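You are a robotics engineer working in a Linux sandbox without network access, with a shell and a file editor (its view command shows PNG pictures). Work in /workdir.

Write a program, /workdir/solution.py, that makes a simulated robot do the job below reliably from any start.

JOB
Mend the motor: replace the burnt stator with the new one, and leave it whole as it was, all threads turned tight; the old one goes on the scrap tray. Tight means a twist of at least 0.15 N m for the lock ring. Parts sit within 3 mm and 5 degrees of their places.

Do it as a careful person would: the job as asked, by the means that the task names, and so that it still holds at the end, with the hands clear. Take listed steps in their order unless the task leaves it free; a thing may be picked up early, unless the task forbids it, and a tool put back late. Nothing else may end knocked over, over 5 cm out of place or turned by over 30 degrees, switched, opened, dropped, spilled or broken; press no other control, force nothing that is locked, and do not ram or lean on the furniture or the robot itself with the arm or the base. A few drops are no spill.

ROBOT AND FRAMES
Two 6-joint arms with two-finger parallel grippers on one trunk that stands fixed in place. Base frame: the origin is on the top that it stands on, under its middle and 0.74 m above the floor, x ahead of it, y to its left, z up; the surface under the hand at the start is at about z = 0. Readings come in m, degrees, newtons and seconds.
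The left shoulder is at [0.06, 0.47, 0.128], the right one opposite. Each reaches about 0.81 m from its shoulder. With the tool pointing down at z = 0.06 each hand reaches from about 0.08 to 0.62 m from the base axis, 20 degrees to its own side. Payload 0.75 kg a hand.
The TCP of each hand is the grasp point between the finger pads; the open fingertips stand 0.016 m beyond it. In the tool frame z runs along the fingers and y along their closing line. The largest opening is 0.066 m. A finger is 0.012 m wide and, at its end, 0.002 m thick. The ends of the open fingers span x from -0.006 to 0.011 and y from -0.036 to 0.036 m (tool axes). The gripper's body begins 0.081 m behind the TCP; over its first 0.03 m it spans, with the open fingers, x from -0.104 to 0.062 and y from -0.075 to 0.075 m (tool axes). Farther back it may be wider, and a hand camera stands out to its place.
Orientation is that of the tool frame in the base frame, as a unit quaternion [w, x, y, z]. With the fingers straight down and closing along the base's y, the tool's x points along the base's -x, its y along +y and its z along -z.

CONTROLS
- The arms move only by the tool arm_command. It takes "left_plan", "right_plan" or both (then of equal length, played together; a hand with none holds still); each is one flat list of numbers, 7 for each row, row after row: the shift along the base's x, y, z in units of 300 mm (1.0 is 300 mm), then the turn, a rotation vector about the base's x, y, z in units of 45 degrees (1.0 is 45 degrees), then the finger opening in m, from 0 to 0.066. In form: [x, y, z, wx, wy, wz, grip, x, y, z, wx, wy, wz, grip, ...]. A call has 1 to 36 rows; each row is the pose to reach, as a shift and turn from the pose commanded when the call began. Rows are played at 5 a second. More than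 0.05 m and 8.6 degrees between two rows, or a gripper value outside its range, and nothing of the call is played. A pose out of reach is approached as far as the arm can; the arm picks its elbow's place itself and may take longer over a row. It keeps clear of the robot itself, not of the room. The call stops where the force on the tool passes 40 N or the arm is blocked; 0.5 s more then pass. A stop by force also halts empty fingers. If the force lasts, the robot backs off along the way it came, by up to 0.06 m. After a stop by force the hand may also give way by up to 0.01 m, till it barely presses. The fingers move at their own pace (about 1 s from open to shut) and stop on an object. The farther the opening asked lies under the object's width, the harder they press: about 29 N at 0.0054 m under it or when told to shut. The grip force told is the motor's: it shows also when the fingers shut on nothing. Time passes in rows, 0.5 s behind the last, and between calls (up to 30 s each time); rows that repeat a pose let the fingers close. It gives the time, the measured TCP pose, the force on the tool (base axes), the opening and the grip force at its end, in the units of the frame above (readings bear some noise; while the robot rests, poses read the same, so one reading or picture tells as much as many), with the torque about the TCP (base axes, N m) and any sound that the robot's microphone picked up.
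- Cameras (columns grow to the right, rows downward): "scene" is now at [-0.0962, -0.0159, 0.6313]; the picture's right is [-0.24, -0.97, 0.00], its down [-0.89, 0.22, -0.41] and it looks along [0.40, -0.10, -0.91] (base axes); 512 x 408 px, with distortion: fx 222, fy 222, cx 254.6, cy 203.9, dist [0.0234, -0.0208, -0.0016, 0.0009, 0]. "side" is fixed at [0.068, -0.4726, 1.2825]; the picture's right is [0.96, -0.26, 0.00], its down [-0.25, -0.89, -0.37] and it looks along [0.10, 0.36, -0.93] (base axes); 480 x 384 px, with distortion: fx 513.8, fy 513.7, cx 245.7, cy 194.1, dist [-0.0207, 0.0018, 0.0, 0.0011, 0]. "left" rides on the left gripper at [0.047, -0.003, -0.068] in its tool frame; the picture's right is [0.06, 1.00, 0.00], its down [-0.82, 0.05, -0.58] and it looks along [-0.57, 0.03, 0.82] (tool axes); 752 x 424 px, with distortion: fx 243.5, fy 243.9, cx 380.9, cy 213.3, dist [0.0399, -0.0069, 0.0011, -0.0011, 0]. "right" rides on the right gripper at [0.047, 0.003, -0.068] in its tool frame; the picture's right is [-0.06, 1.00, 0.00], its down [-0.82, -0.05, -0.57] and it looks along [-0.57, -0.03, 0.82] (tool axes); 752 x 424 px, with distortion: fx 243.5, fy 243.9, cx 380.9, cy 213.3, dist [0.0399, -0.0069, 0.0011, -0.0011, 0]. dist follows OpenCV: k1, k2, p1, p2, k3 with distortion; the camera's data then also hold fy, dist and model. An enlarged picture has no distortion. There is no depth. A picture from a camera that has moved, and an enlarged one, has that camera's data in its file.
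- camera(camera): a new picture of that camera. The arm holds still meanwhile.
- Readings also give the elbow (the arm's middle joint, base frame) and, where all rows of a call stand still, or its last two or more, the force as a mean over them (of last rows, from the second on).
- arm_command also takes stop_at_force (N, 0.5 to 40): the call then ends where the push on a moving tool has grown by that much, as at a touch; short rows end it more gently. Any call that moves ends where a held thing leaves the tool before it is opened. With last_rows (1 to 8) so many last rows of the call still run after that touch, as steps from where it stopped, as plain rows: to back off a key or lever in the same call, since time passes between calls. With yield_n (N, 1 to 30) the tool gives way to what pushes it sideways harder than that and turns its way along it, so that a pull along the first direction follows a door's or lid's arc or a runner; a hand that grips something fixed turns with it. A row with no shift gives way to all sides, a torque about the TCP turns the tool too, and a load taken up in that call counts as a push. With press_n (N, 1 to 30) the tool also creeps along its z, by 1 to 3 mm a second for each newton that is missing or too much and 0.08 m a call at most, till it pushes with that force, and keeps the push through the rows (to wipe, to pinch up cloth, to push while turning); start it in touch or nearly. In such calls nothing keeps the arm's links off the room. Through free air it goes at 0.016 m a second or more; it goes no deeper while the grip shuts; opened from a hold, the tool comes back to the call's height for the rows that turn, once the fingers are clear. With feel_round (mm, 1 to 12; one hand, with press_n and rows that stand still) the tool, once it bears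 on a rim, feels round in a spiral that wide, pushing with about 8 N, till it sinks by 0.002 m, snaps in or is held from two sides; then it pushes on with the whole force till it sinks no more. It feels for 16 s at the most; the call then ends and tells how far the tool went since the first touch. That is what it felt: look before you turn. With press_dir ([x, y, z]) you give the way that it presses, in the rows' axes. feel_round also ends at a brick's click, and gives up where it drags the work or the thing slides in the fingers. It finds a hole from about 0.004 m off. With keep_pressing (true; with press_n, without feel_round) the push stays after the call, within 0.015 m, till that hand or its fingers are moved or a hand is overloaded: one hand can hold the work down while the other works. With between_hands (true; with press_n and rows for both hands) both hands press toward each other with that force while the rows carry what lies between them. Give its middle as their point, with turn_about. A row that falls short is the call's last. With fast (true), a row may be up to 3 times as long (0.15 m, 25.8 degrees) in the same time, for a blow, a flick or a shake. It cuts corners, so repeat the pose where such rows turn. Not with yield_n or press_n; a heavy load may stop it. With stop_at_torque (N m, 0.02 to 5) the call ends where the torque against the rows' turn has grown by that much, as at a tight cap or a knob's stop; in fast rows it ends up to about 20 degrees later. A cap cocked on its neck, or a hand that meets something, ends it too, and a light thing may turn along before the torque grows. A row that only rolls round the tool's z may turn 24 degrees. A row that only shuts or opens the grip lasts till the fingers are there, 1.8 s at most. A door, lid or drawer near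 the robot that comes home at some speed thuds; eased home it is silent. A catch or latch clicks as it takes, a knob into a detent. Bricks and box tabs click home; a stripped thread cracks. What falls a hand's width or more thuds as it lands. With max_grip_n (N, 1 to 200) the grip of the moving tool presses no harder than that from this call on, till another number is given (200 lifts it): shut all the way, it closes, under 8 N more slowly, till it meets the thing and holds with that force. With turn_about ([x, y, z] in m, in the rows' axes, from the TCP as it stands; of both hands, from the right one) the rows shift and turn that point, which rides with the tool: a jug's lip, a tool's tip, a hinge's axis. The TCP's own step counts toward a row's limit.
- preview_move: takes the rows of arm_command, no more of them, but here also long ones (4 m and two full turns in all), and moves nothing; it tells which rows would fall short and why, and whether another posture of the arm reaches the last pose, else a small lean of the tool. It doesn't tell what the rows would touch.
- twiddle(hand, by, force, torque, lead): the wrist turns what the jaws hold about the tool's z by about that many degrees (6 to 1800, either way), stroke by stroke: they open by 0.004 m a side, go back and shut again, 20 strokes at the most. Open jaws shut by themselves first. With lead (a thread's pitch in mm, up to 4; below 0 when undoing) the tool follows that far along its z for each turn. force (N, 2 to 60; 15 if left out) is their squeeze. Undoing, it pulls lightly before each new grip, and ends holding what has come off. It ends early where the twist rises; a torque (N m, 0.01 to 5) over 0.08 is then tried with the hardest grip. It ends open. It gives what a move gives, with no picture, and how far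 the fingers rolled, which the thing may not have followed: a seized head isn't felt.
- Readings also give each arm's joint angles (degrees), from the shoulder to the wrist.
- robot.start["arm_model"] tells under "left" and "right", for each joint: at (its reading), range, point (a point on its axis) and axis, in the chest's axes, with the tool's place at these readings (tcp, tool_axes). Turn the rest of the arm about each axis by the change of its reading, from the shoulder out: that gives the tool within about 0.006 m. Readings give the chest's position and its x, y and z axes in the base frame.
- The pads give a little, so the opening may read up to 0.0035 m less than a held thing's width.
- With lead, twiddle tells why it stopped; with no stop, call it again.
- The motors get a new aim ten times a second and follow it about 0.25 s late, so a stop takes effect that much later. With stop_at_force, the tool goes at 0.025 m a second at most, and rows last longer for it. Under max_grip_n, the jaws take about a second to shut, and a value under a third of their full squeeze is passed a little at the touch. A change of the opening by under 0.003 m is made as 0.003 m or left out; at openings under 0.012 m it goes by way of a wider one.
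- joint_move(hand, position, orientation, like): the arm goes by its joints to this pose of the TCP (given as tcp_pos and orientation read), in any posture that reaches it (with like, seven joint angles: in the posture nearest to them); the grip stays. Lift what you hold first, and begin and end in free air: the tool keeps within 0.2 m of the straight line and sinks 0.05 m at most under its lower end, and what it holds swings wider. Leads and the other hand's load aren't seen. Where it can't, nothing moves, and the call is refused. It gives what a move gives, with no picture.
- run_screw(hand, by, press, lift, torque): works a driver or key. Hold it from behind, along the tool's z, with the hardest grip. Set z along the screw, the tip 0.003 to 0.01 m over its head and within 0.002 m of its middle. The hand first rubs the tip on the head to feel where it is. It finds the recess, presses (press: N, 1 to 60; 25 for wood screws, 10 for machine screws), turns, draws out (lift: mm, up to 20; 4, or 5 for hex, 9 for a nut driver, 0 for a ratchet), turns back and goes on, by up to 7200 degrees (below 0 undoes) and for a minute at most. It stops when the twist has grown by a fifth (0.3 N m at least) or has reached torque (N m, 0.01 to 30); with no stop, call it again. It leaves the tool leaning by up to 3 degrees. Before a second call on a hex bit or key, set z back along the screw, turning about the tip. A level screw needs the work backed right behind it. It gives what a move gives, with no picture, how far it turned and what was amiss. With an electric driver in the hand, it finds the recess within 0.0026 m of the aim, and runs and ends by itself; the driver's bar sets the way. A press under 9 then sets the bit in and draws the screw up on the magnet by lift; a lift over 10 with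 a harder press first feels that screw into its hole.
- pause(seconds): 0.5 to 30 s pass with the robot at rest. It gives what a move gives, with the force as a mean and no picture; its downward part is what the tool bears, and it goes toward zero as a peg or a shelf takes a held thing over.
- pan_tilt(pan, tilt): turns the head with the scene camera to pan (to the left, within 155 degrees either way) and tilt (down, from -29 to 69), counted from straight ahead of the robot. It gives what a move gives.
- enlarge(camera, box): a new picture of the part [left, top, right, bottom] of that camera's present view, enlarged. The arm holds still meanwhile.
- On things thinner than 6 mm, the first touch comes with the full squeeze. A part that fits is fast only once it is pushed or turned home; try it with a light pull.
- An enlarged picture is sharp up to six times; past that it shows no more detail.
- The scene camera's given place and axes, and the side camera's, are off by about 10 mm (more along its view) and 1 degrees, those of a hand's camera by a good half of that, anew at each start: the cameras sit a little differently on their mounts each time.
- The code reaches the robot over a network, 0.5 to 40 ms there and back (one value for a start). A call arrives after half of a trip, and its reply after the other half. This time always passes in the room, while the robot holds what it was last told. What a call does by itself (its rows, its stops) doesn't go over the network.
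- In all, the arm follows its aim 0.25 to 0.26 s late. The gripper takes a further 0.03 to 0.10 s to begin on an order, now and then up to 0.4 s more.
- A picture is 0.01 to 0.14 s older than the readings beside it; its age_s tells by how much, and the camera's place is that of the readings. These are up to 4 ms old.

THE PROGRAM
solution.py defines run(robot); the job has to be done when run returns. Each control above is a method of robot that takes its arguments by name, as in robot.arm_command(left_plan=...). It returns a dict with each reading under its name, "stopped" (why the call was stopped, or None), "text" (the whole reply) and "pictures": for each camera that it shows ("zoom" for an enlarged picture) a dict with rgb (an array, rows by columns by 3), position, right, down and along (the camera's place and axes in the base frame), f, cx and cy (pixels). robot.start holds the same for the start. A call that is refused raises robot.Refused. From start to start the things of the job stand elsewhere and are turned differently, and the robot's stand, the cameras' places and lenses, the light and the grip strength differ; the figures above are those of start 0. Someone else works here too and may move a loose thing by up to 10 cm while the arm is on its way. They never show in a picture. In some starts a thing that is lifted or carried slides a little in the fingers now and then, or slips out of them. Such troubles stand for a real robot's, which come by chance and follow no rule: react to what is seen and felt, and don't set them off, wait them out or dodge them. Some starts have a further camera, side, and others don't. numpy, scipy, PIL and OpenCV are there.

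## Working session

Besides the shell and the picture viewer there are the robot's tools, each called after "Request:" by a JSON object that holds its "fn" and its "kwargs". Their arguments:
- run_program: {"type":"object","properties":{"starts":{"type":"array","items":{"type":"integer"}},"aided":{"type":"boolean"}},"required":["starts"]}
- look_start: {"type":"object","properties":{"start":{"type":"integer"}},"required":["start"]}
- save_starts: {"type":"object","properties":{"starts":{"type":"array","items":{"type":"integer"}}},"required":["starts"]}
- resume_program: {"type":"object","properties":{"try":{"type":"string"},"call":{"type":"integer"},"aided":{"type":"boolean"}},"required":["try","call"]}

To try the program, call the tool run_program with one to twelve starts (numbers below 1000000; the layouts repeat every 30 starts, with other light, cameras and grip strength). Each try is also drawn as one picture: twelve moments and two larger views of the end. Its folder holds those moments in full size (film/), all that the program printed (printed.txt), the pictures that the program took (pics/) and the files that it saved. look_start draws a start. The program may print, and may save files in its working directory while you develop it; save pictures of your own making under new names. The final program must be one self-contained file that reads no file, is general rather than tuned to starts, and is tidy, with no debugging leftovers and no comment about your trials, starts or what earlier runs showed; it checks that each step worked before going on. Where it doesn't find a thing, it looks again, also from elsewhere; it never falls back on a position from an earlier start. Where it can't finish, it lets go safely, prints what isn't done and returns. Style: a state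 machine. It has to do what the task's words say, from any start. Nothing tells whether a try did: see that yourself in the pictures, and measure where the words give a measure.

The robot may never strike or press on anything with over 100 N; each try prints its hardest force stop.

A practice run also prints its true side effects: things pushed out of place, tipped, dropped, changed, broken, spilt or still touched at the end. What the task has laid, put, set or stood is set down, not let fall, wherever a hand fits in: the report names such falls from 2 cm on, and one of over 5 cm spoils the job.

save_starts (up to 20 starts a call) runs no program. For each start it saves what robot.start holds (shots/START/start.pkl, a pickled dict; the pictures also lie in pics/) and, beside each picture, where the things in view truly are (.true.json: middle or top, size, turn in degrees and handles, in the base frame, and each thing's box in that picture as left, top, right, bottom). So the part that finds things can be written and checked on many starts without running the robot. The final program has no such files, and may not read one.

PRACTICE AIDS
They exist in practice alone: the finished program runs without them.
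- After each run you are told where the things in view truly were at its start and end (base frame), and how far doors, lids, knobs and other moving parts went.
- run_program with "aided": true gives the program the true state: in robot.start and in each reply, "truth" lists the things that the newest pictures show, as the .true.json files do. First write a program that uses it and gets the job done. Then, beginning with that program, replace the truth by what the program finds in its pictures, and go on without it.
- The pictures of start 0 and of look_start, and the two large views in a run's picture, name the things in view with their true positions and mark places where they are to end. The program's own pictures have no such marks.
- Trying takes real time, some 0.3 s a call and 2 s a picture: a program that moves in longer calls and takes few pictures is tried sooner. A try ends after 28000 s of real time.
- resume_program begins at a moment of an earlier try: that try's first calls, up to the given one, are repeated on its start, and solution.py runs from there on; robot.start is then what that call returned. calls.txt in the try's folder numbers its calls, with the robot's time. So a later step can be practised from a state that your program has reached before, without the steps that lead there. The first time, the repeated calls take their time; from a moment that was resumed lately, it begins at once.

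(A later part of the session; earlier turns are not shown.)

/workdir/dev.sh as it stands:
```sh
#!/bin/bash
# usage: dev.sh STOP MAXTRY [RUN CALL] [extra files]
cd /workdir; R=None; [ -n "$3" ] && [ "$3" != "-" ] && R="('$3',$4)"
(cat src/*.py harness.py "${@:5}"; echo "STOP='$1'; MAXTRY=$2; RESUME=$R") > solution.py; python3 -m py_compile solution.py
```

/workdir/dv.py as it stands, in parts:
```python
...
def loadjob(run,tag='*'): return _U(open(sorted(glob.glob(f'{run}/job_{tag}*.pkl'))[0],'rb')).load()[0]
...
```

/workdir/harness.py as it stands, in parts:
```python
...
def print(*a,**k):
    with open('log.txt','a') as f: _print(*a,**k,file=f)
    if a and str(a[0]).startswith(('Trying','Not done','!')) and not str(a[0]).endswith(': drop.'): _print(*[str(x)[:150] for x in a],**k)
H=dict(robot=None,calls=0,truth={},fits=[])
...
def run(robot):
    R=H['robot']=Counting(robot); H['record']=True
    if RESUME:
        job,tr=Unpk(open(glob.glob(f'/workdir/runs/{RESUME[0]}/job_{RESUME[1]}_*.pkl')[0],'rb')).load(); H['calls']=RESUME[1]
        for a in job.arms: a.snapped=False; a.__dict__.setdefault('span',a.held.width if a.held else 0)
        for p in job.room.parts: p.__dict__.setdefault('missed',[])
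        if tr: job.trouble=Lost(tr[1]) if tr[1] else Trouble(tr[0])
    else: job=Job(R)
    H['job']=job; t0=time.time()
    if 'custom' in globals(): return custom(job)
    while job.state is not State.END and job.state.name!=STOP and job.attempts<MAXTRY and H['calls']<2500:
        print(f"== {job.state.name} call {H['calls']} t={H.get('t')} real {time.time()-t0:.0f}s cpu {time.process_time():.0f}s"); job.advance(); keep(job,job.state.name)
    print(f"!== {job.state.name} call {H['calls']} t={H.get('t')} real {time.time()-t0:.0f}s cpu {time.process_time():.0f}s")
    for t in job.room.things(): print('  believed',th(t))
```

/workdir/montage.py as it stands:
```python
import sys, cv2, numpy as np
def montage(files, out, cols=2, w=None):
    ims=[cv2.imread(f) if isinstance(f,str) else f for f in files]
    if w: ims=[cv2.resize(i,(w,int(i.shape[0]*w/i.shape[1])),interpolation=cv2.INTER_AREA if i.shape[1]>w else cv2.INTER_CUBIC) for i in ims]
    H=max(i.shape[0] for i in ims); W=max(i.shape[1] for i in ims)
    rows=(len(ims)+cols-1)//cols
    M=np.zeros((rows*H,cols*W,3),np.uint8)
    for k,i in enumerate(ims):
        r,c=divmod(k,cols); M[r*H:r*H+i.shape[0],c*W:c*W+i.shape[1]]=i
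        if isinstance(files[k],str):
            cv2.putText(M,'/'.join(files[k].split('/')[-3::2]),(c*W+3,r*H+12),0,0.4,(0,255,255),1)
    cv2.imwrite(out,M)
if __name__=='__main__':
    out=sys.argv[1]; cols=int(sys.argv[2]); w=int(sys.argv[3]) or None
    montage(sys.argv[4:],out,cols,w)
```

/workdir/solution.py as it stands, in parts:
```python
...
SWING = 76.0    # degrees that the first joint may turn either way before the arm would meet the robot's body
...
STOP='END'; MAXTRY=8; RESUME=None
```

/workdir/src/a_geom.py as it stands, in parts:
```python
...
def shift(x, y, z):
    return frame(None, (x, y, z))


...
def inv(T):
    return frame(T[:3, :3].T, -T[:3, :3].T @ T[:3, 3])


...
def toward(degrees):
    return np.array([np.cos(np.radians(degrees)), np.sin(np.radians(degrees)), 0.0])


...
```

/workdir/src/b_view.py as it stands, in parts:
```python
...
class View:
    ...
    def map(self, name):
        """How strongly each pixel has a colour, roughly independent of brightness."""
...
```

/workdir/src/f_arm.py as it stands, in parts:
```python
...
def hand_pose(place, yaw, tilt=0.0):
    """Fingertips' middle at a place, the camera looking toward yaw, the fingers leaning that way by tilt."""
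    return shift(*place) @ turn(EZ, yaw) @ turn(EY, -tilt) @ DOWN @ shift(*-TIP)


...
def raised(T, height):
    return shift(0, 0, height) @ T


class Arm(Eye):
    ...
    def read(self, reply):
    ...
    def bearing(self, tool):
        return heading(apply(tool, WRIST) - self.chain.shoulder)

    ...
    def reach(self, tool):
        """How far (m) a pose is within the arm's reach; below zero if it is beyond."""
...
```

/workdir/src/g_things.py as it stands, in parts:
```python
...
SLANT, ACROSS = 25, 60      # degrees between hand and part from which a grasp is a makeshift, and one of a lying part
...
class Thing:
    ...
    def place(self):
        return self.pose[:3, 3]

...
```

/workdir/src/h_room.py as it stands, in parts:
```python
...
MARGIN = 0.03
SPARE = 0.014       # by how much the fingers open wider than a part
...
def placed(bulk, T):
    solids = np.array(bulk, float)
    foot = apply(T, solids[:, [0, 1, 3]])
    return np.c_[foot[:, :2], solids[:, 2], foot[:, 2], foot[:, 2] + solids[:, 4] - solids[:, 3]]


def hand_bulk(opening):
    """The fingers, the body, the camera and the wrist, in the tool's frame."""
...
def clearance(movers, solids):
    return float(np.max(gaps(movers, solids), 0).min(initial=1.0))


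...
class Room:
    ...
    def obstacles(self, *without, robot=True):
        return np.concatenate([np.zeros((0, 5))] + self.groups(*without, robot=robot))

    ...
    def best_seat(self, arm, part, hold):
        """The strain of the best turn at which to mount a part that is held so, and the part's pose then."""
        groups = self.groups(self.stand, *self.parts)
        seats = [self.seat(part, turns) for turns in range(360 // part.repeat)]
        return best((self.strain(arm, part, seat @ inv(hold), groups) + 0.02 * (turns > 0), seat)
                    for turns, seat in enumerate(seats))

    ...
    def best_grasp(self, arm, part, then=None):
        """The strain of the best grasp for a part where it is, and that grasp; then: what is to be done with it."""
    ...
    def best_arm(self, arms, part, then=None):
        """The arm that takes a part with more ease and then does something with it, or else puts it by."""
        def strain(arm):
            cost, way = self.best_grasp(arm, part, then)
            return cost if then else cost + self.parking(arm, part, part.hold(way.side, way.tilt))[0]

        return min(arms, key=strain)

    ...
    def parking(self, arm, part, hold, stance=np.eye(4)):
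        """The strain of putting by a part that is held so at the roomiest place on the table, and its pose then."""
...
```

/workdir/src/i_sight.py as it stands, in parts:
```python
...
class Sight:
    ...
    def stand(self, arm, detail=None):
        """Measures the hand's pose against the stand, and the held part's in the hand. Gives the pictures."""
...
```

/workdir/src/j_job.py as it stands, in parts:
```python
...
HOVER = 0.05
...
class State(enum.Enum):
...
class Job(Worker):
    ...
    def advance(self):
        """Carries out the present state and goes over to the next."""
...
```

```bash
cd /workdir && cat > t_mc.py <<'EOF'
from dv import *
import time
half=int(sys.argv[1]); rng=np.random.default_rng(half)
runs=(sorted(glob.glob('runs/055_start*'))+sorted(glob.glob('runs/054_start*')))[half::2]
N=0
for run in runs:
  for tag,name in (('RING_ON','ring'),('ROTOR_ON','rotor'),('GUARD_ON','guard')):
    try: job=loadjob(run,'*_'+tag)
    except Exception as e: continue
    room=job.room; part=getattr(room,name); P0=part.pose.copy()
    for a in job.arms: a.chain.range[0]=np.radians([-SWING,SWING]); a.chain.range[2,0]=np.radians(STRETCH)
    for way in np.arange(0,360,45)+rng.uniform(0,45):
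        part.pose=shift(*rng.uniform(.07,.1)*toward(way))@P0
        foot=max(np.hypot(x,y)+r for x,y,r,lo,_ in part.bulk if lo==0)
        edge=cv2.pointPolygonTest(room.table[:,:2].astype(np.float32),part.place[:2].tolist(),True)-foot
        c0=clearance(placed(part.bulk,part.pose),room.obstacles(part))
        if edge<-0.01 or c0<-0.005: continue
        N+=1
        a=room.best_arm(job.arms,part,room.best_seat); cost,g=room.best_grasp(a,part,room.best_seat)
        tool=g.tool(part.pose); hover=tool@shift(0,0,-HOVER); hold=inv(tool)@part.pose
        cl=clearance(placed(hand_bulk(part.width+SPARE),tool),room.obstacles(part))
        W1=room.way(a,hand_pose((*room.stand.place[:2],.15),a.bearing(hand_pose(room.stand.place,0))),hover,None,hold)[1]
        if abs(g.tilt)>SLANT:
            pose=room.parking(a,part,hold)[1]
            goal=None if pose is None else raised(pose,MARGIN)@inv(hold)
        else: goal=raised(room.best_seat(a,part,hold)[1],part.lift)@inv(hold)
        W2=[tool] if goal is None else room.way(a,tool,goal,part,hold)[1]
        r=[a.reach(tool),a.reach(hover),min(map(a.reach,W1)),min(map(a.reach,W2))]
        if min(r)<-0.002 or cl<0.003 or goal is None or cost>2.5:
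            print(run[5:],name,(part.place[:2]*1000).round(),f'c0 {c0*1000:.0f}',a.name[0],f'cost {cost:.1f} tilt {g.tilt} reach',(np.array(r)*1000).round(),f'clear {cl*1000:.0f}','NOROOM' if goal is None else '',flush=True)
print('N',N)
EOF
(OMP_NUM_THREADS=1 timeout 560 python3 t_mc.py 0 > v/mc0.txt 2>&1 &  OMP_NUM_THREADS=1 timeout 560 python3 t_mc.py 1 > v/mc1.txt 2>&1; wait); cat v/mc0.txt v/mc1.txt | cut -c1-150
```

```text
055_start100 ring [363. 558.] c0 66 l cost 1.0 tilt 0 reach [73. 73. 26. 26.] clear 1 
055_start109 ring [ 373. -181.] c0 -4 r cost 2.4 tilt 28 reach [140. 118.  56.  68.] clear 0 
055_start109 ring [ 260. -271.] c0 -3 r cost 1.9 tilt 0 reach [55. 55. 55. 44.] clear -6 
055_start109 ring [ 321. -273.] c0 -3 r cost 2.1 tilt 0 reach [102. 102.  56.  43.] clear -4 
055_start109 ring [ 364. -236.] c0 0 r cost 3.6 tilt 28 reach [91. 78. 56. 56.] clear -6 
055_start96 ring [ 237. -217.] c0 10 r cost 1.3 tilt 0 reach [94. 94. 34. 36.] clear 2 
055_start96 ring [ 178. -338.] c0 18 r cost 2.2 tilt -28 reach [53. 75. 46. 53.] clear 1 
054_start67 ring [353. 178.] c0 -2 l cost 1.9 tilt 0 reach [32. 32. 18. 20.] clear -0 
054_start67 ring [389.  25.] c0 16 l cost 1.4 tilt 0 reach [44. 34. 18. 20.] clear -1 
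054_start73 ring [ 376. -467.] c0 10 r cost 2.1 tilt 28 reach [  7. -12. -12.   7.] clear 7 
054_start96 ring [  81. -172.] c0 12 r cost 2.8 tilt 28 reach [32. 30. 15. 32.] clear -5 
N 195
055_start102 ring [325. 244.] c0 -2 l cost 2.1 tilt 0 reach [29. 29. 25. 27.] clear -0 
055_start102 ring [259. 266.] c0 -3 l cost 1.1 tilt 0 reach [63. 63. 25. 17.] clear -0 
055_start71 rotor [561. 475.] c0 82 l cost 0.9 tilt 8 reach [94. 85.  5. 27.] clear 2 
055_start95 ring [ 278. -177.] c0 16 r cost 1.2 tilt 0 reach [125. 125.  12.  18.] clear 2 
055_start95 ring [ 263. -293.] c0 -5 r cost 1.7 tilt 0 reach [41. 41.  7. 12.] clear -2 
055_start97 ring [306.   9.] c0 3 l cost 1.5 tilt 0 reach [57. 46. 18. 19.] clear -1 
054_start62 ring [342. 332.] c0 -5 l cost 1.3 tilt 0 reach [102. 102.  64.  77.] clear -2 
054_start65 ring [ 313. -391.] c0 5 r cost 1.6 tilt 0 reach [46. 46. 17. 19.] clear 2 
054_start65 ring [ 418. -337.] c0 29 r cost 3.8 tilt 28 reach [110.  99.  17.  32.] clear -7 
054_start68 ring [ 432. -201.] c0 18 r cost 1.2 tilt 0 reach [29. 29. 29. 29.] clear 1 
054_start68 ring [ 305. -257.] c0 8 r cost 1.6 tilt 0 reach [98. 98. 52. 64.] clear 1 
054_start72 ring [370. 210.] c0 -5 l cost 2.3 tilt 28 reach [107.  93.  24.  63.] clear 1 
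054_start72 ring [369. 152.] c0 -4 l cost 2.4 tilt 28 reach [102.  78.  24.  49.] clear 1 
054_start99 ring [ 244. -183.] c0 8 r cost 1.6 tilt 0 reach [111. 111.  56.  52.] clear -0 
054_start99 ring [ 257. -248.] c0 -3 r cost 1.7 tilt 0 reach [90. 90. 66. 52.] clear -2 
054_start99 ring [ 312. -283.] c0 -3 r cost 2.0 tilt 0 reach [103. 103.  66.  63.] clear -4 
N 181
```

```bash
cd /workdir && sed -i "s/^        for p in job.room.parts: p.__dict__.setdefault('missed',\[\])/&\n        for a in job.arms: a.chain.range[0]=np.radians([-SWING,SWING]); a.chain.range[2,0]=np.radians(STRETCH)/" harness.py && ./dev.sh END 4 067_start3018 589 && grep -n "STRETCH" harness.py
```

```text
100:        for a in job.arms: a.chain.range[0]=np.radians([-SWING,SWING]); a.chain.range[2,0]=np.radians(STRETCH)
```

Request:
{"fn": "resume_program", "kwargs": {"try": "067_start3018", "call": 589, "aided": true}}

```text
start 3018: the program ran to its end; ended at 808 s after 68 calls; force stops 0; side effects: none; picture: runs/068_start3018/film.png
truly, at the start (base frame, m): thrust stand middle [0.26, 0.052, 0.043], turned -42.0 degrees; new stator middle [0.34, 0.321, 0.012], turned -115.0 degrees; lock ring middle [0.26, 0.052, 0.08], turned -42.0 degrees; propeller rotor middle [0.26, 0.052, 0.087], turned -42.0 degrees; wire guard middle [0.26, 0.052, 0.085], turned -42.0 degrees; burnt stator middle [0.26, 0.052, 0.069], turned -42.0 degrees; scrap tray top [0.358, -0.233, 0.004], turned -105.0 degrees; scrap tray middle [0.358, -0.233, 0.014], turned -105.0 degrees; spares tray middle [0.34, 0.321, 0.007], turned -115.0 degrees; motor leaflet middle [0.585, 0.072, 0.133], turned -81.0 degrees
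truly, at the end (base frame, m): thrust stand middle [0.26, 0.052, 0.043], turned -42.0 degrees; new stator middle [0.26, 0.052, 0.069], turned -163.0 degrees; lock ring middle [0.26, 0.052, 0.08], turned 110.0 degrees; propeller rotor middle [0.26, 0.052, 0.087], turned -42.0 degrees; wire guard middle [0.26, 0.052, 0.085], turned -42.0 degrees; burnt stator middle [0.366, -0.238, 0.012], turned -76.0 degrees; scrap tray top [0.358, -0.233, 0.004], turned -105.0 degrees; spares tray middle [0.34, 0.321, 0.007], turned -115.0 degrees; scrap tray middle [0.358, -0.233, 0.014], turned -105.0 degrees
!== END call 657 t=807.8 real 116s cpu 29s
```

```bash
cd /workdir && awk '$1>485 && $1<503' runs/064_start3018/calls.txt | tr '\n' ';'; cat > x_graft.py <<'EOF'

def custom(job):
    R=H['robot']
    for a in job.arms:
        a.read(R.start); a.aim=a.before=a.joints; a.slack=np.zeros(6)
    while job.state is not State.END and job.state.name!=STOP and job.attempts<MAXTRY:
        print(f"== {job.state.name} call {H['calls']}"); job.advance()
    print(f"!== {job.state.name} call {H['calls']}")
EOF
./dev.sh GUARD_ON 5 067_start3018 532 x_graft.py
```

```text
486 605.1 s arm_command;487 606.0 s arm_command;488 606.9 s arm_command;489 607.8 s arm_command;490 608.7 s arm_command;491 609.6 s arm_command;492 610.6 s arm_command;493 611.5 s arm_command;494 612.4 s arm_command;495 614.4 s arm_command;496 615.5 s arm_command;497 615.5 s camera;498 615.6 s enlarge;499 617.0 s arm_command;500 618.2 s arm_command;501 622.0 s arm_command;502 622.0 s camera;
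```

Request:
{"fn": "resume_program", "kwargs": {"try": "064_start3018", "call": 498, "aided": true}}

```text
start 3018: the program ran to its end; ended at 711 s after 93 calls; force stops 0; side effects: none; picture: runs/069_start3018/film.png
truly, at the start (base frame, m): thrust stand middle [0.26, 0.052, 0.043], turned -42.0 degrees; new stator middle [0.34, 0.321, 0.012], turned -115.0 degrees; lock ring middle [0.26, 0.052, 0.08], turned -42.0 degrees; propeller rotor middle [0.26, 0.052, 0.087], turned -42.0 degrees; wire guard middle [0.26, 0.052, 0.085], turned -42.0 degrees; burnt stator middle [0.26, 0.052, 0.069], turned -42.0 degrees; scrap tray top [0.358, -0.233, 0.004], turned -105.0 degrees; scrap tray middle [0.358, -0.233, 0.014], turned -105.0 degrees; spares tray middle [0.34, 0.321, 0.007], turned -115.0 degrees; motor leaflet middle [0.585, 0.072, 0.133], turned -81.0 degrees
truly, at the end (base frame, m): thrust stand middle [0.26, 0.052, 0.043], turned -42.0 degrees; new stator middle [0.26, 0.052, 0.069], turned -163.0 degrees; lock ring middle [0.26, 0.052, 0.08], turned -62.0 degrees; propeller rotor middle [0.26, 0.052, 0.087], turned -43.0 degrees; wire guard middle [0.549, 0.483, 0.073], turned 48.0 degrees; burnt stator middle [0.36, -0.235, 0.012], turned -76.0 degrees; scrap tray top [0.358, -0.233, 0.004], turned -105.0 degrees; spares tray middle [0.34, 0.321, 0.007], turned -115.0 degrees; motor leaflet middle [0.585, 0.072, 0.133], turned -81.0 degrees; scrap tray middle [0.358, -0.233, 0.014], turned -105.0 degrees
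!== GUARD_ON call 625
```

```bash
cd /workdir && cut -c1-200 runs/069_start3018/log.txt | head -40
```

```text
== ROTOR_ON call 532
  [535] fly: miss [ -1.   -0.8 -11.5] l tip=[161.8 207.9 104.8] roll=31 lean=[ 2.9 -0.6] F=[ 2.2 -5.1  0.9] w=0.0661
  [537] search: left True 0.85/6 shown 1.00 rotor [114.4 185.   -1.3] yaw 21.5 moved [-46.4 -22.1  -0.2]
  [539] fly: miss [ 1.5 -2.3 -0.8] l tip=[134.7 195.9  91.1] roll=-103 lean=[ -2.  -28.1] F=[-4.   3.1 -0.5] w=0.0661
  [541] search: left True 0.94/6 shown 1.00 rotor [112.4 185.8  -1.1] yaw 20.3 moved [-2.   0.9  0.3]
  [545] locate: True 0.95/1 shown 1.00 rotor [112.5 185.8  -0.8] yaw 21.1 moved [0.  0.  0.2]
  [549] grip: 180 tilt 28 w 0.018 hold [ 1.  -0.3  1.7] l tip=[112.5 185.6  45.7] roll=-99 lean=[  0.1 -28.3] F=[-2.2  1.3  2.9] w=0.0168 part=[112.5 185.8  -0.8] lean 0.0 yaw 21.1
  [551] fly: miss [ 0.3 -0.6 -1.4] l tip=[159.9 209.   77.9] roll=-81 lean=[  0.6 -27.8] F=[ 3.8 -3.9 -1.1] w=0.0168 part=[160.3 209.2  31.4] lean 0.7 yaw 50.4
  [553] hold: 0.97 [-0.2  0.1 -0.6] [ 0.2 -0.3 -0.1] l tip=[159.9 209.   77.9] roll=-81 lean=[  0.6 -27.8] F=[ 3.8 -3.9 -1.1] w=0.0168 part=[160.4 209.2  32. ] lean 0.4 yaw 50.4
  [561] feel: True 10.6:2 8.8:3 6.9:3 4.5:2 2.8:3 0.6:3 -0.3:9
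  [564] release: l tip=[159.2 207.8  45.8] roll=-80 lean=[ -0.3 -28.2] F=[ 1.4 -2.6 -3. ] w=0.0168 part=[159.  208.2  -0.1] lean 0.6 yaw 51.6
  [566] locate: True 0.95/1 shown 1.00 rotor [159.  208.2  -0.7] yaw 50.9 moved [-0.4  0.2 -0.6]
  [570] fly: miss [ 0.6 -2.2  1.5] l tip=[158.4 210.4  92.2] roll=30 lean=[1.5 1.4] F=[-2.  4. -2.] w=0.0658
  [572] search: left True 0.95/6 shown 1.00 rotor [161.1 208.8  -1.5] yaw 51.1 moved [ 2.1  0.6 -0.8]
  [576] locate: True 0.90/1 shown 1.00 rotor [161.  208.7  -1.3] yaw 51.4 moved [-0.1 -0.1  0.2]
  [581] grip: 270 tilt 0 w 0.018 hold [ 0.5  0.8 -0.6] l tip=[160.9 207.8  42.6] roll=30 lean=[ 0.4 -0.3] F=[ 0.   3.1 -0.3] w=0.0168 part=[161.  208.7  -1.3] lean 0.0 yaw 51.4
  [584] fly: miss [0.9 1.7 3.2] l tip=[255.2  59.9 145.6] roll=-69 lean=[-0.3 -0.4] F=[ 4.  -9.4  0.4] w=0.0168 part=[255.7  60.  101.8] lean 0.7 yaw -43.2
  [586] hold: 0.94 [-0.   0.1 -0.6] [-0.  -0.3  0. ] l tip=[255.2  59.9 145.6] roll=-69 lean=[-0.3 -0.4] F=[ 4.  -9.4  0.4] w=0.0168 part=[255.2  60.  102.3] lean 0.3 yaw -43.2
  [586] stand: 0.85/6 corr [1.1 1.4 0.2] [-0.3 -0.  -0.1] thrust stand [257.   61.5   0. ] yaw -42.2
  [590] hold: 0.92 [-0.1  0.1 -0.4] [-0.  -0.2  0. ] l tip=[256.   61.3 135.5] roll=-70 lean=[ 0.2 -0.3] F=[ 0.6 -0.2  1.1] w=0.0168 part=[256.2  61.2  92.2] lean 0.3 yaw -43.5
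  [590] stand: 0.83/6 corr [-0.2  0.  -0. ] [-0.   0.1 -0. ] thrust stand [257.   61.5   0. ] yaw -42.2
  [593] hold: 0.92 [-0.   0.1 -0.5] [-0.1 -0.2  0. ] l tip=[256.6  60.9 130. ] roll=-69 lean=[-0.2  0. ] F=[-1.1  2.6  0.1] w=0.0168 part=[256.8  61.2  86.7] lean 0.3 yaw -43.2
  [593] stand: 0.84/6 corr [-0.1 -0.  -0. ] [0.1 0.  0. ] thrust stand [257.   61.5   0. ] yaw -42.2
  [603] enter: True (-0.1,-1.2,6.3)1 (-0.3,-1.0,2.8)2 (-0.2,1.2,-0.7)1 (-0.3,1.3,-0.9)1 (-0.3,1.3,-1.0)1 (-0.2,0.2,-1.0)1 (0.1,-1.0,-1.2)2 (0.2,0.1,-1.8)1 (-0.6,-0.2,-2.4)2 (-0.4,-0.4,-5.0)4
      [620] heard: snap 'snap'
  [620] feel: True 73.1:2 71.6:2 69.4:2 67.8:3 65.7:2 64.0:2 61.4:4 61.1:8 61.1:11 61.0:12 61.0:12 60.8:14 60.8:13 60.7:16 60.7:17 60.6:18 59.5:22
  [623] release: l tip=[256.5  61.4 103. ] roll=-69 lean=[ 1. -0.] F=[-1.   3.7 -6.6] w=0.0168 part=[257.3  61.1  59.7] lean 1.0 yaw -43.3
  [625] stand: 0.94/2 corr [ 0.2 -0.1 -0.1] [-0.  0.  0.] thrust stand [257.   61.5   0. ] yaw -42.2
  [625] locate: True 0.91/1 shown 1.00 rotor [257.   61.5  60.1] yaw -43.3 moved [0.  0.  0.1]
!== GUARD_ON call 625
```

```bash
cd /workdir && rm -rf old/v10 && cp -r src old/v10 && ./dev.sh END 8 - -
```

```text
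(no output)
```

Request:
{"fn": "run_program", "kwargs": {"starts": [6001,6003,6005,6007,6009,6011,6013,6015,6017,6019,6023,6028], "aided": true}}

```text
start 6001: the program ran to its end; ended at 853 s after 522 calls; force stops 0; side effects: none; picture: runs/070_start6001/film.png
truly, at the start (base frame, m): thrust stand middle [0.255, -0.013, 0.043], turned -128.0 degrees; new stator middle [0.309, 0.231, 0.012], turned -76.0 degrees; lock ring middle [0.255, -0.013, 0.08], turned -128.0 degrees; propeller rotor middle [0.255, -0.013, 0.087], turned -128.0 degrees; wire guard middle [0.255, -0.013, 0.085], turned -128.0 degrees; scrap tray top [0.297, -0.264, 0.004], turned -81.0 degrees; motor leaflet middle [0.544, 0.068, 0.133], turned -86.0 degrees; spares tray middle [0.309, 0.231, 0.007], turned -76.0 degrees; scrap tray middle [0.297, -0.264, 0.014], turned -81.0 degrees
truly, at the end (base frame, m): thrust stand middle [0.255, -0.013, 0.043], turned -128.0 degrees; new stator middle [0.309, 0.231, 0.012], turned -76.0 degrees; lock ring middle [0.17, -0.19, 0.005], turned 114.0 degrees; propeller rotor middle [0.359, 0.504, 0.027], turned -77.0 degrees; wire guard middle [0.501, -0.44, 0.073], turned 139.0 degrees; burnt stator middle [0.257, -0.011, 0.089], turned -128.0 degrees; scrap tray top [0.297, -0.264, 0.004], turned -81.0 degrees; scrap tray middle [0.297, -0.264, 0.014], turned -81.0 degrees; spares tray middle [0.309, 0.231, 0.007], turned -76.0 degrees
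Trying to pull the rotor off: the left arm was stopped: stopped in row 17 (left hand): the held thing left the tool; the commanded pose is now the mea
Trying to put the burnt stator on the scrap tray: the right arm was stopped: stopped in row 3 (right hand): the held thing left the tool; the commande
Trying to put the burnt stator on the scrap tray: the burnt stator isn't seen where it was expected.
Trying to put the burnt stator on the scrap tray: the right arm was stopped: the pose is out of its reach.
Trying to put the burnt stator on the scrap tray: the right arm was stopped: the pose is out of its reach.
Trying to put the burnt stator on the scrap tray: the right arm was stopped: the pose is out of its reach.
Trying to put the burnt stator on the scrap tray: the right arm was stopped: the pose is out of its reach.
Trying to put the burnt stator on the scrap tray: the right arm was stopped: the pose is out of its reach.
Trying to put the burnt stator on the scrap tray: the right arm was stopped: the pose is out of its reach.
Not done: put the burnt stator on the scrap tray; fit the new stator; put the lock ring on; turn the lock ring tight; push the rotor on; push the guar
!== END call 522 t=852.6 real 1185s cpu 309s

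start 6003: the program ran to its end; ended at 845 s after 661 calls; force stops 0; side effects: none; picture: runs/070_start6003/film.png
truly, at the start (base frame, m): thrust stand middle [0.198, 0.006, 0.043], turned -94.0 degrees; new stator middle [0.184, 0.227, 0.012], turned -78.0 degrees; propeller rotor middle [0.198, 0.006, 0.087], turned -94.0 degrees; wire guard middle [0.198, 0.006, 0.085], turned -94.0 degrees; scrap tray top [0.219, -0.198, 0.004], turned -89.0 degrees; motor leaflet middle [0.458, 0.126, 0.133], turned -89.0 degrees; scrap tray middle [0.219, -0.198, 0.014], turned -89.0 degrees; spares tray middle [0.184, 0.227, 0.007], turned -78.0 degrees
truly, at the end (base frame, m): thrust stand middle [0.197, 0.006, 0.043], turned -94.0 degrees; new stator middle [0.197, 0.005, 0.069], turned -64.0 degrees; lock ring middle [0.197, 0.006, 0.08], turned -172.0 degrees; propeller rotor middle [0.197, 0.006, 0.087], turned -95.0 degrees; wire guard middle [0.197, 0.006, 0.085], turned -94.0 degrees; burnt stator middle [0.221, -0.198, 0.012], turned -160.0 degrees; scrap tray top [0.219, -0.198, 0.004], turned -89.0 degrees; scrap tray middle [0.219, -0.198, 0.014], turned -89.0 degrees; spares tray middle [0.184, 0.227, 0.007], turned -78.0 degrees; motor leaflet middle [0.458, 0.126, 0.133], turned -89.0 degrees
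Trying to take the guard off: the right arm was stopped: stopped in row 4 (right hand): the held thing left the tool; the commanded pose is now the me
Trying to push the rotor on: the left arm was stopped: stopped in row 3 (left hand): the held thing left the tool; the commanded pose is now the measu
!== END call 661 t=845.0 real 1111s cpu 65s

start 6005: the program ran to its end; ended at 779 s after 604 calls; force stops 0; side effects: none; picture: runs/070_start6005/film.png
truly, at the start (base frame, m): thrust stand middle [0.194, -0.05, 0.043], turned -103.0 degrees; new stator middle [0.226, 0.239, 0.012], turned -58.0 degrees; lock ring middle [0.194, -0.05, 0.08], turned -103.0 degrees; propeller rotor middle [0.194, -0.05, 0.087], turned -103.0 degrees; wire guard middle [0.194, -0.05, 0.085], turned -103.0 degrees; scrap tray top [0.217, -0.336, 0.004], turned -71.0 degrees; motor leaflet middle [0.465, -0.042, 0.133], turned -82.0 degrees; spares tray middle [0.226, 0.239, 0.007], turned -58.0 degrees; scrap tray middle [0.217, -0.336, 0.014], turned -71.0 degrees
truly, at the end (base frame, m): thrust stand middle [0.194, -0.05, 0.043], turned -103.0 degrees; new stator middle [0.194, -0.05, 0.069], turned -73.0 degrees; lock ring middle [0.194, -0.05, 0.08], turned -46.0 degrees; propeller rotor middle [0.194, -0.05, 0.087], turned -103.0 degrees; wire guard middle [0.194, -0.05, 0.085], turned -103.0 degrees; burnt stator middle [0.221, -0.336, 0.012], turned -60.0 degrees; scrap tray top [0.217, -0.336, 0.004], turned -71.0 degrees; scrap tray middle [0.217, -0.336, 0.014], turned -71.0 degrees; spares tray middle [0.226, 0.239, 0.007], turned -58.0 degrees
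!== END call 604 t=778.5 real 1035s cpu 59s

start 6007: the program ran to its end; ended at 716 s after 589 calls; force stops 0; side effects: none; picture: runs/070_start6007/film.png
truly, at the start (base frame, m): thrust stand middle [0.192, 0.038, 0.043], turned -82.0 degrees; new stator middle [0.284, 0.249, 0.012], turned -75.0 degrees; propeller rotor middle [0.192, 0.038, 0.087], turned -82.0 degrees; wire guard middle [0.192, 0.038, 0.085], turned -82.0 degrees; scrap tray top [0.317, -0.202, 0.004], turned -107.0 degrees; spares tray middle [0.284, 0.249, 0.007], turned -75.0 degrees; scrap tray middle [0.317, -0.202, 0.014], turned -107.0 degrees; motor leaflet middle [0.53, 0.089, 0.133], turned -87.0 degrees
truly, at the end (base frame, m): thrust stand middle [0.192, 0.038, 0.043], turned -82.0 degrees; new stator middle [0.192, 0.038, 0.069], turned -53.0 degrees; lock ring middle [0.192, 0.038, 0.08], turned -118.0 degrees; propeller rotor middle [0.192, 0.038, 0.087], turned -82.0 degrees; wire guard middle [0.192, 0.038, 0.085], turned -82.0 degrees; burnt stator middle [0.316, -0.203, 0.012], turned -180.0 degrees; scrap tray top [0.317, -0.202, 0.004], turned -107.0 degrees; spares tray middle [0.284, 0.249, 0.007], turned -75.0 degrees; scrap tray middle [0.317, -0.202, 0.014], turned -107.0 degrees
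!== END call 589 t=716.4 real 970s cpu 55s

start 6009: the program ran to its end; ended at 721 s after 588 calls; force stops 0; side effects: none; picture: runs/070_start6009/film.png
truly, at the start (base frame, m): thrust stand middle [0.221, -0.063, 0.043], turned -103.0 degrees; new stator middle [0.255, 0.214, 0.012], turned -96.0 degrees; lock ring middle [0.221, -0.063, 0.08], turned -103.0 degrees; propeller rotor middle [0.221, -0.063, 0.087], turned -103.0 degrees; wire guard middle [0.221, -0.063, 0.085], turned -103.0 degrees; scrap tray top [0.25, -0.29, 0.004], turned -124.0 degrees; motor leaflet middle [0.484, -0.07, 0.133], turned -87.0 degrees; scrap tray middle [0.25, -0.29, 0.014], turned -124.0 degrees; spares tray middle [0.255, 0.214, 0.007], turned -96.0 degrees
truly, at the end (base frame, m): thrust stand middle [0.221, -0.063, 0.043], turned -103.0 degrees; new stator middle [0.221, -0.063, 0.069], turned -103.0 degrees; lock ring middle [0.221, -0.063, 0.08], turned -126.0 degrees; propeller rotor middle [0.221, -0.063, 0.087], turned -97.0 degrees; wire guard middle [0.221, -0.063, 0.085], turned -103.0 degrees; burnt stator middle [0.252, -0.288, 0.012], turned -76.0 degrees; scrap tray top [0.25, -0.29, 0.004], turned -124.0 degrees; scrap tray middle [0.25, -0.29, 0.014], turned -124.0 degrees; spares tray middle [0.255, 0.213, 0.007], turned -96.0 degrees
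!== END call 588 t=720.6 real 983s cpu 54s

start 6011: the program ran to its end; ended at 901 s after 593 calls; force stops 0; side effects: none; picture: runs/070_start6011/film.png
truly, at the start (base frame, m): thrust stand middle [0.285, -0.005, 0.043], turned -140.0 degrees; new stator middle [0.352, 0.252, 0.012], turned -65.0 degrees; lock ring middle [0.285, -0.005, 0.08], turned -140.0 degrees; propeller rotor middle [0.285, -0.005, 0.087], turned -140.0 degrees; wire guard middle [0.285, -0.005, 0.085], turned -140.0 degrees; scrap tray top [0.278, -0.267, 0.004], turned -51.0 degrees; spares tray middle [0.352, 0.252, 0.007], turned -65.0 degrees; scrap tray middle [0.278, -0.267, 0.014], turned -51.0 degrees; motor leaflet middle [0.554, -0.074, 0.133], turned -89.0 degrees
truly, at the end (base frame, m): thrust stand middle [0.285, -0.005, 0.043], turned -140.0 degrees; new stator middle [0.285, -0.005, 0.069], turned -112.0 degrees; lock ring middle [0.29, -0.003, 0.087], turned 20.0 degrees; propeller rotor middle [0.491, 0.488, 0.027], turned -86.0 degrees; wire guard middle [0.443, -0.449, 0.073], turned 138.0 degrees; burnt stator middle [0.283, -0.268, 0.012], turned 180.0 degrees; scrap tray top [0.278, -0.267, 0.004], turned -51.0 degrees; scrap tray middle [0.278, -0.267, 0.014], turned -51.0 degrees; spares tray middle [0.352, 0.252, 0.007], turned -65.0 degrees
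Trying to turn the lock ring tight: the lock ring isn't seen where it was expected.
Trying to turn the lock ring tight: the lock ring isn't seen where it was expected.
Trying to turn the lock ring tight: the lock ring isn't seen where it was expected.
Trying to turn the lock ring tight: the left arm was stopped: the pose is out of its reach.
Trying to turn the lock ring tight: the lock ring isn't seen where it was expected.
Trying to turn the lock ring tight: the left arm was stopped: the pose is out of its reach.
Trying to turn the lock ring tight: the lock ring isn't seen where it was expected.
Trying to turn the lock ring tight: the lock ring isn't seen where it was expected.
Not done: turn the lock ring tight; push the rotor on; push the guard on; take the hands away.
!== END call 593 t=900.9 real 1102s cpu 174s

start 6013: the program ran to its end; ended at 789 s after 643 calls; force stops 0; side effects: none; picture: runs/070_start6013/film.png
truly, at the start (base frame, m): thrust stand middle [0.306, -0.054, 0.043], turned -102.0 degrees; new stator middle [0.343, 0.178, 0.012], turned -109.0 degrees; lock ring middle [0.306, -0.054, 0.08], turned -102.0 degrees; propeller rotor middle [0.306, -0.054, 0.087], turned -102.0 degrees; wire guard middle [0.306, -0.054, 0.085], turned -102.0 degrees; burnt stator middle [0.306, -0.054, 0.069], turned -102.0 degrees; scrap tray top [0.288, -0.309, 0.004], turned -73.0 degrees; motor leaflet middle [0.558, -0.029, 0.133], turned -87.0 degrees; spares tray middle [0.343, 0.178, 0.007], turned -109.0 degrees; scrap tray middle [0.288, -0.309, 0.014], turned -73.0 degrees
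truly, at the end (base frame, m): thrust stand middle [0.306, -0.054, 0.043], turned -102.0 degrees; new stator middle [0.306, -0.054, 0.069], turned -131.0 degrees; lock ring middle [0.306, -0.054, 0.08], turned -137.0 degrees; propeller rotor middle [0.306, -0.054, 0.087], turned -101.0 degrees; wire guard middle [0.306, -0.054, 0.085], turned -102.0 degrees; burnt stator middle [0.295, -0.311, 0.012], turned -135.0 degrees; scrap tray top [0.288, -0.309, 0.004], turned -73.0 degrees; scrap tray middle [0.288, -0.309, 0.014], turned -73.0 degrees; spares tray middle [0.343, 0.178, 0.007], turned -109.0 degrees
!== END call 643 t=788.8 real 1014s cpu 56s

start 6015: the program ran to its end; ended at 757 s after 628 calls; force stops 0; side effects: none; picture: runs/070_start6015/film.png
truly, at the start (base frame, m): thrust stand middle [0.25, -0.041, 0.043], turned -58.0 degrees; new stator middle [0.306, 0.225, 0.012], turned -104.0 degrees; lock ring middle [0.25, -0.041, 0.08], turned -58.0 degrees; propeller rotor middle [0.25, -0.041, 0.087], turned -58.0 degrees; wire guard middle [0.25, -0.041, 0.085], turned -58.0 degrees; burnt stator middle [0.25, -0.041, 0.069], turned -58.0 degrees; scrap tray top [0.262, -0.338, 0.004], turned -119.0 degrees; motor leaflet middle [0.549, -0.009, 0.133], turned -86.0 degrees; scrap tray middle [0.262, -0.338, 0.014], turned -119.0 degrees; spares tray middle [0.306, 0.225, 0.007], turned -104.0 degrees
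truly, at the end (base frame, m): thrust stand middle [0.25, -0.041, 0.043], turned -58.0 degrees; new stator middle [0.249, -0.041, 0.069], turned -88.0 degrees; lock ring middle [0.25, -0.041, 0.08], turned 99.0 degrees; propeller rotor middle [0.25, -0.041, 0.087], turned -58.0 degrees; wire guard middle [0.25, -0.041, 0.085], turned -58.0 degrees; burnt stator middle [0.266, -0.336, 0.012], turned -75.0 degrees; scrap tray top [0.262, -0.338, 0.004], turned -119.0 degrees; scrap tray middle [0.262, -0.338, 0.014], turned -119.0 degrees; spares tray middle [0.306, 0.225, 0.007], turned -104.0 degrees
!== END call 628 t=756.7 real 1040s cpu 53s

start 6017: the program ran to its end; ended at 817 s after 649 calls; force stops 0; side effects: none; picture: runs/070_start6017/film.png
truly, at the start (base frame, m): thrust stand middle [0.29, -0.036, 0.043], turned -142.0 degrees; new stator middle [0.33, 0.23, 0.012], turned -110.0 degrees; lock ring middle [0.29, -0.036, 0.08], turned -142.0 degrees; propeller rotor middle [0.29, -0.036, 0.087], turned -142.0 degrees; wire guard middle [0.29, -0.036, 0.085], turned -142.0 degrees; burnt stator middle [0.29, -0.036, 0.069], turned -142.0 degrees; scrap tray top [0.443, -0.311, 0.004], turned -106.0 degrees; spares tray middle [0.33, 0.23, 0.007], turned -110.0 degrees; motor leaflet middle [0.564, 0.057, 0.133], turned -89.0 degrees; scrap tray middle [0.443, -0.311, 0.014], turned -106.0 degrees
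truly, at the end (base frame, m): thrust stand middle [0.29, -0.036, 0.043], turned -142.0 degrees; new stator middle [0.29, -0.036, 0.069], turned -172.0 degrees; lock ring middle [0.29, -0.036, 0.08], turned 27.0 degrees; propeller rotor middle [0.29, -0.036, 0.087], turned -141.0 degrees; wire guard middle [0.29, -0.036, 0.085], turned -142.0 degrees; burnt stator middle [0.446, -0.311, 0.012], turned 165.0 degrees; scrap tray top [0.443, -0.311, 0.004], turned -106.0 degrees; scrap tray middle [0.443, -0.311, 0.014], turned -106.0 degrees; spares tray middle [0.33, 0.23, 0.007], turned -110.0 degrees
Trying to fit the new stator: the new stator isn't seen where it was expected.
!== END call 649 t=816.5 real 1045s cpu 68s

start 6019: the program ran to its end; ended at 754 s after 619 calls; force stops 0; side effects: none; picture: runs/070_start6019/film.png
truly, at the start (base frame, m): thrust stand middle [0.227, -0.067, 0.043], turned -73.0 degrees; new stator middle [0.285, 0.229, 0.012], turned -95.0 degrees; lock ring middle [0.227, -0.067, 0.08], turned -73.0 degrees; propeller rotor middle [0.227, -0.067, 0.087], turned -73.0 degrees; wire guard middle [0.227, -0.067, 0.085], turned -73.0 degrees; scrap tray top [0.292, -0.324, 0.004], turned -94.0 degrees; scrap tray middle [0.292, -0.324, 0.014], turned -94.0 degrees; motor leaflet middle [0.503, -0.084, 0.133], turned -96.0 degrees; spares tray middle [0.285, 0.229, 0.007], turned -95.0 degrees
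truly, at the end (base frame, m): thrust stand middle [0.227, -0.067, 0.043], turned -73.0 degrees; new stator middle [0.226, -0.067, 0.069], turned -74.0 degrees; lock ring middle [0.227, -0.067, 0.08], turned 37.0 degrees; propeller rotor middle [0.227, -0.067, 0.087], turned -74.0 degrees; wire guard middle [0.227, -0.067, 0.085], turned -73.0 degrees; burnt stator middle [0.297, -0.325, 0.012], turned -45.0 degrees; scrap tray top [0.292, -0.324, 0.004], turned -94.0 degrees; scrap tray middle [0.292, -0.324, 0.014], turned -94.0 degrees; spares tray middle [0.285, 0.229, 0.007], turned -95.0 degrees; motor leaflet middle [0.503, -0.084, 0.133], turned -96.0 degrees
!== END call 619 t=754.0 real 990s cpu 54s

start 6023: the program ran to its end; ended at 732 s after 589 calls; force stops 0; side effects: none; picture: runs/070_start6023/film.png
truly, at the start (base frame, m): thrust stand middle [0.256, 0.056, 0.043], turned -81.0 degrees; new stator middle [0.319, 0.291, 0.012], turned -97.0 degrees; lock ring middle [0.256, 0.056, 0.08], turned -81.0 degrees; propeller rotor middle [0.256, 0.056, 0.087], turned -81.0 degrees; wire guard middle [0.256, 0.056, 0.085], turned -81.0 degrees; burnt stator middle [0.256, 0.056, 0.069], turned -81.0 degrees; scrap tray top [0.321, -0.223, 0.004], turned -110.0 degrees; spares tray middle [0.319, 0.291, 0.007], turned -97.0 degrees; scrap tray middle [0.321, -0.223, 0.014], turned -110.0 degrees; motor leaflet middle [0.558, -0.068, 0.133], turned -81.0 degrees
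truly, at the end (base frame, m): thrust stand middle [0.256, 0.056, 0.043], turned -81.0 degrees; new stator middle [0.256, 0.056, 0.069], turned -82.0 degrees; lock ring middle [0.256, 0.056, 0.08], turned -114.0 degrees; propeller rotor middle [0.256, 0.056, 0.087], turned -75.0 degrees; wire guard middle [0.256, 0.056, 0.085], turned -81.0 degrees; burnt stator middle [0.324, -0.221, 0.012], turned -114.0 degrees; scrap tray top [0.321, -0.223, 0.004], turned -110.0 degrees; spares tray middle [0.319, 0.291, 0.007], turned -97.0 degrees; scrap tray middle [0.321, -0.223, 0.014], turned -110.0 degrees
!== END call 589 t=732.3 real 962s cpu 54s

start 6028: the program ran to its end; ended at 812 s after 648 calls; force stops 0; side effects: none; picture: runs/070_start6028/film.png
truly, at the start (base frame, m): thrust stand middle [0.243, -0.02, 0.043], turned -103.0 degrees; new stator middle [0.307, 0.293, 0.012], turned -84.0 degrees; lock ring middle [0.243, -0.02, 0.08], turned -103.0 degrees; propeller rotor middle [0.243, -0.02, 0.087], turned -103.0 degrees; wire guard middle [0.243, -0.02, 0.085], turned -103.0 degrees; burnt stator middle [0.243, -0.02, 0.069], turned -103.0 degrees; scrap tray top [0.262, -0.264, 0.004], turned -110.0 degrees; motor leaflet middle [0.507, 0.049, 0.133], turned -91.0 degrees; scrap tray middle [0.262, -0.264, 0.014], turned -110.0 degrees; spares tray middle [0.307, 0.293, 0.007], turned -84.0 degrees
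truly, at the end (base frame, m): thrust stand middle [0.243, -0.021, 0.043], turned -103.0 degrees; new stator middle [0.243, -0.021, 0.069], turned -102.0 degrees; lock ring middle [0.243, -0.021, 0.08], turned -131.0 degrees; propeller rotor middle [0.243, -0.021, 0.087], turned -102.0 degrees; wire guard middle [0.243, -0.021, 0.085], turned -103.0 degrees; burnt stator middle [0.265, -0.264, 0.012], turned -136.0 degrees; scrap tray top [0.262, -0.264, 0.004], turned -110.0 degrees; spares tray middle [0.307, 0.293, 0.007], turned -84.0 degrees; scrap tray middle [0.262, -0.264, 0.014], turned -110.0 degrees
Trying to unscrew the lock ring: the right arm was stopped: stopped in row 19 (right hand): the held thing left the tool; the commanded pose is now th
!== END call 648 t=811.9 real 1085s cpu 67s
```

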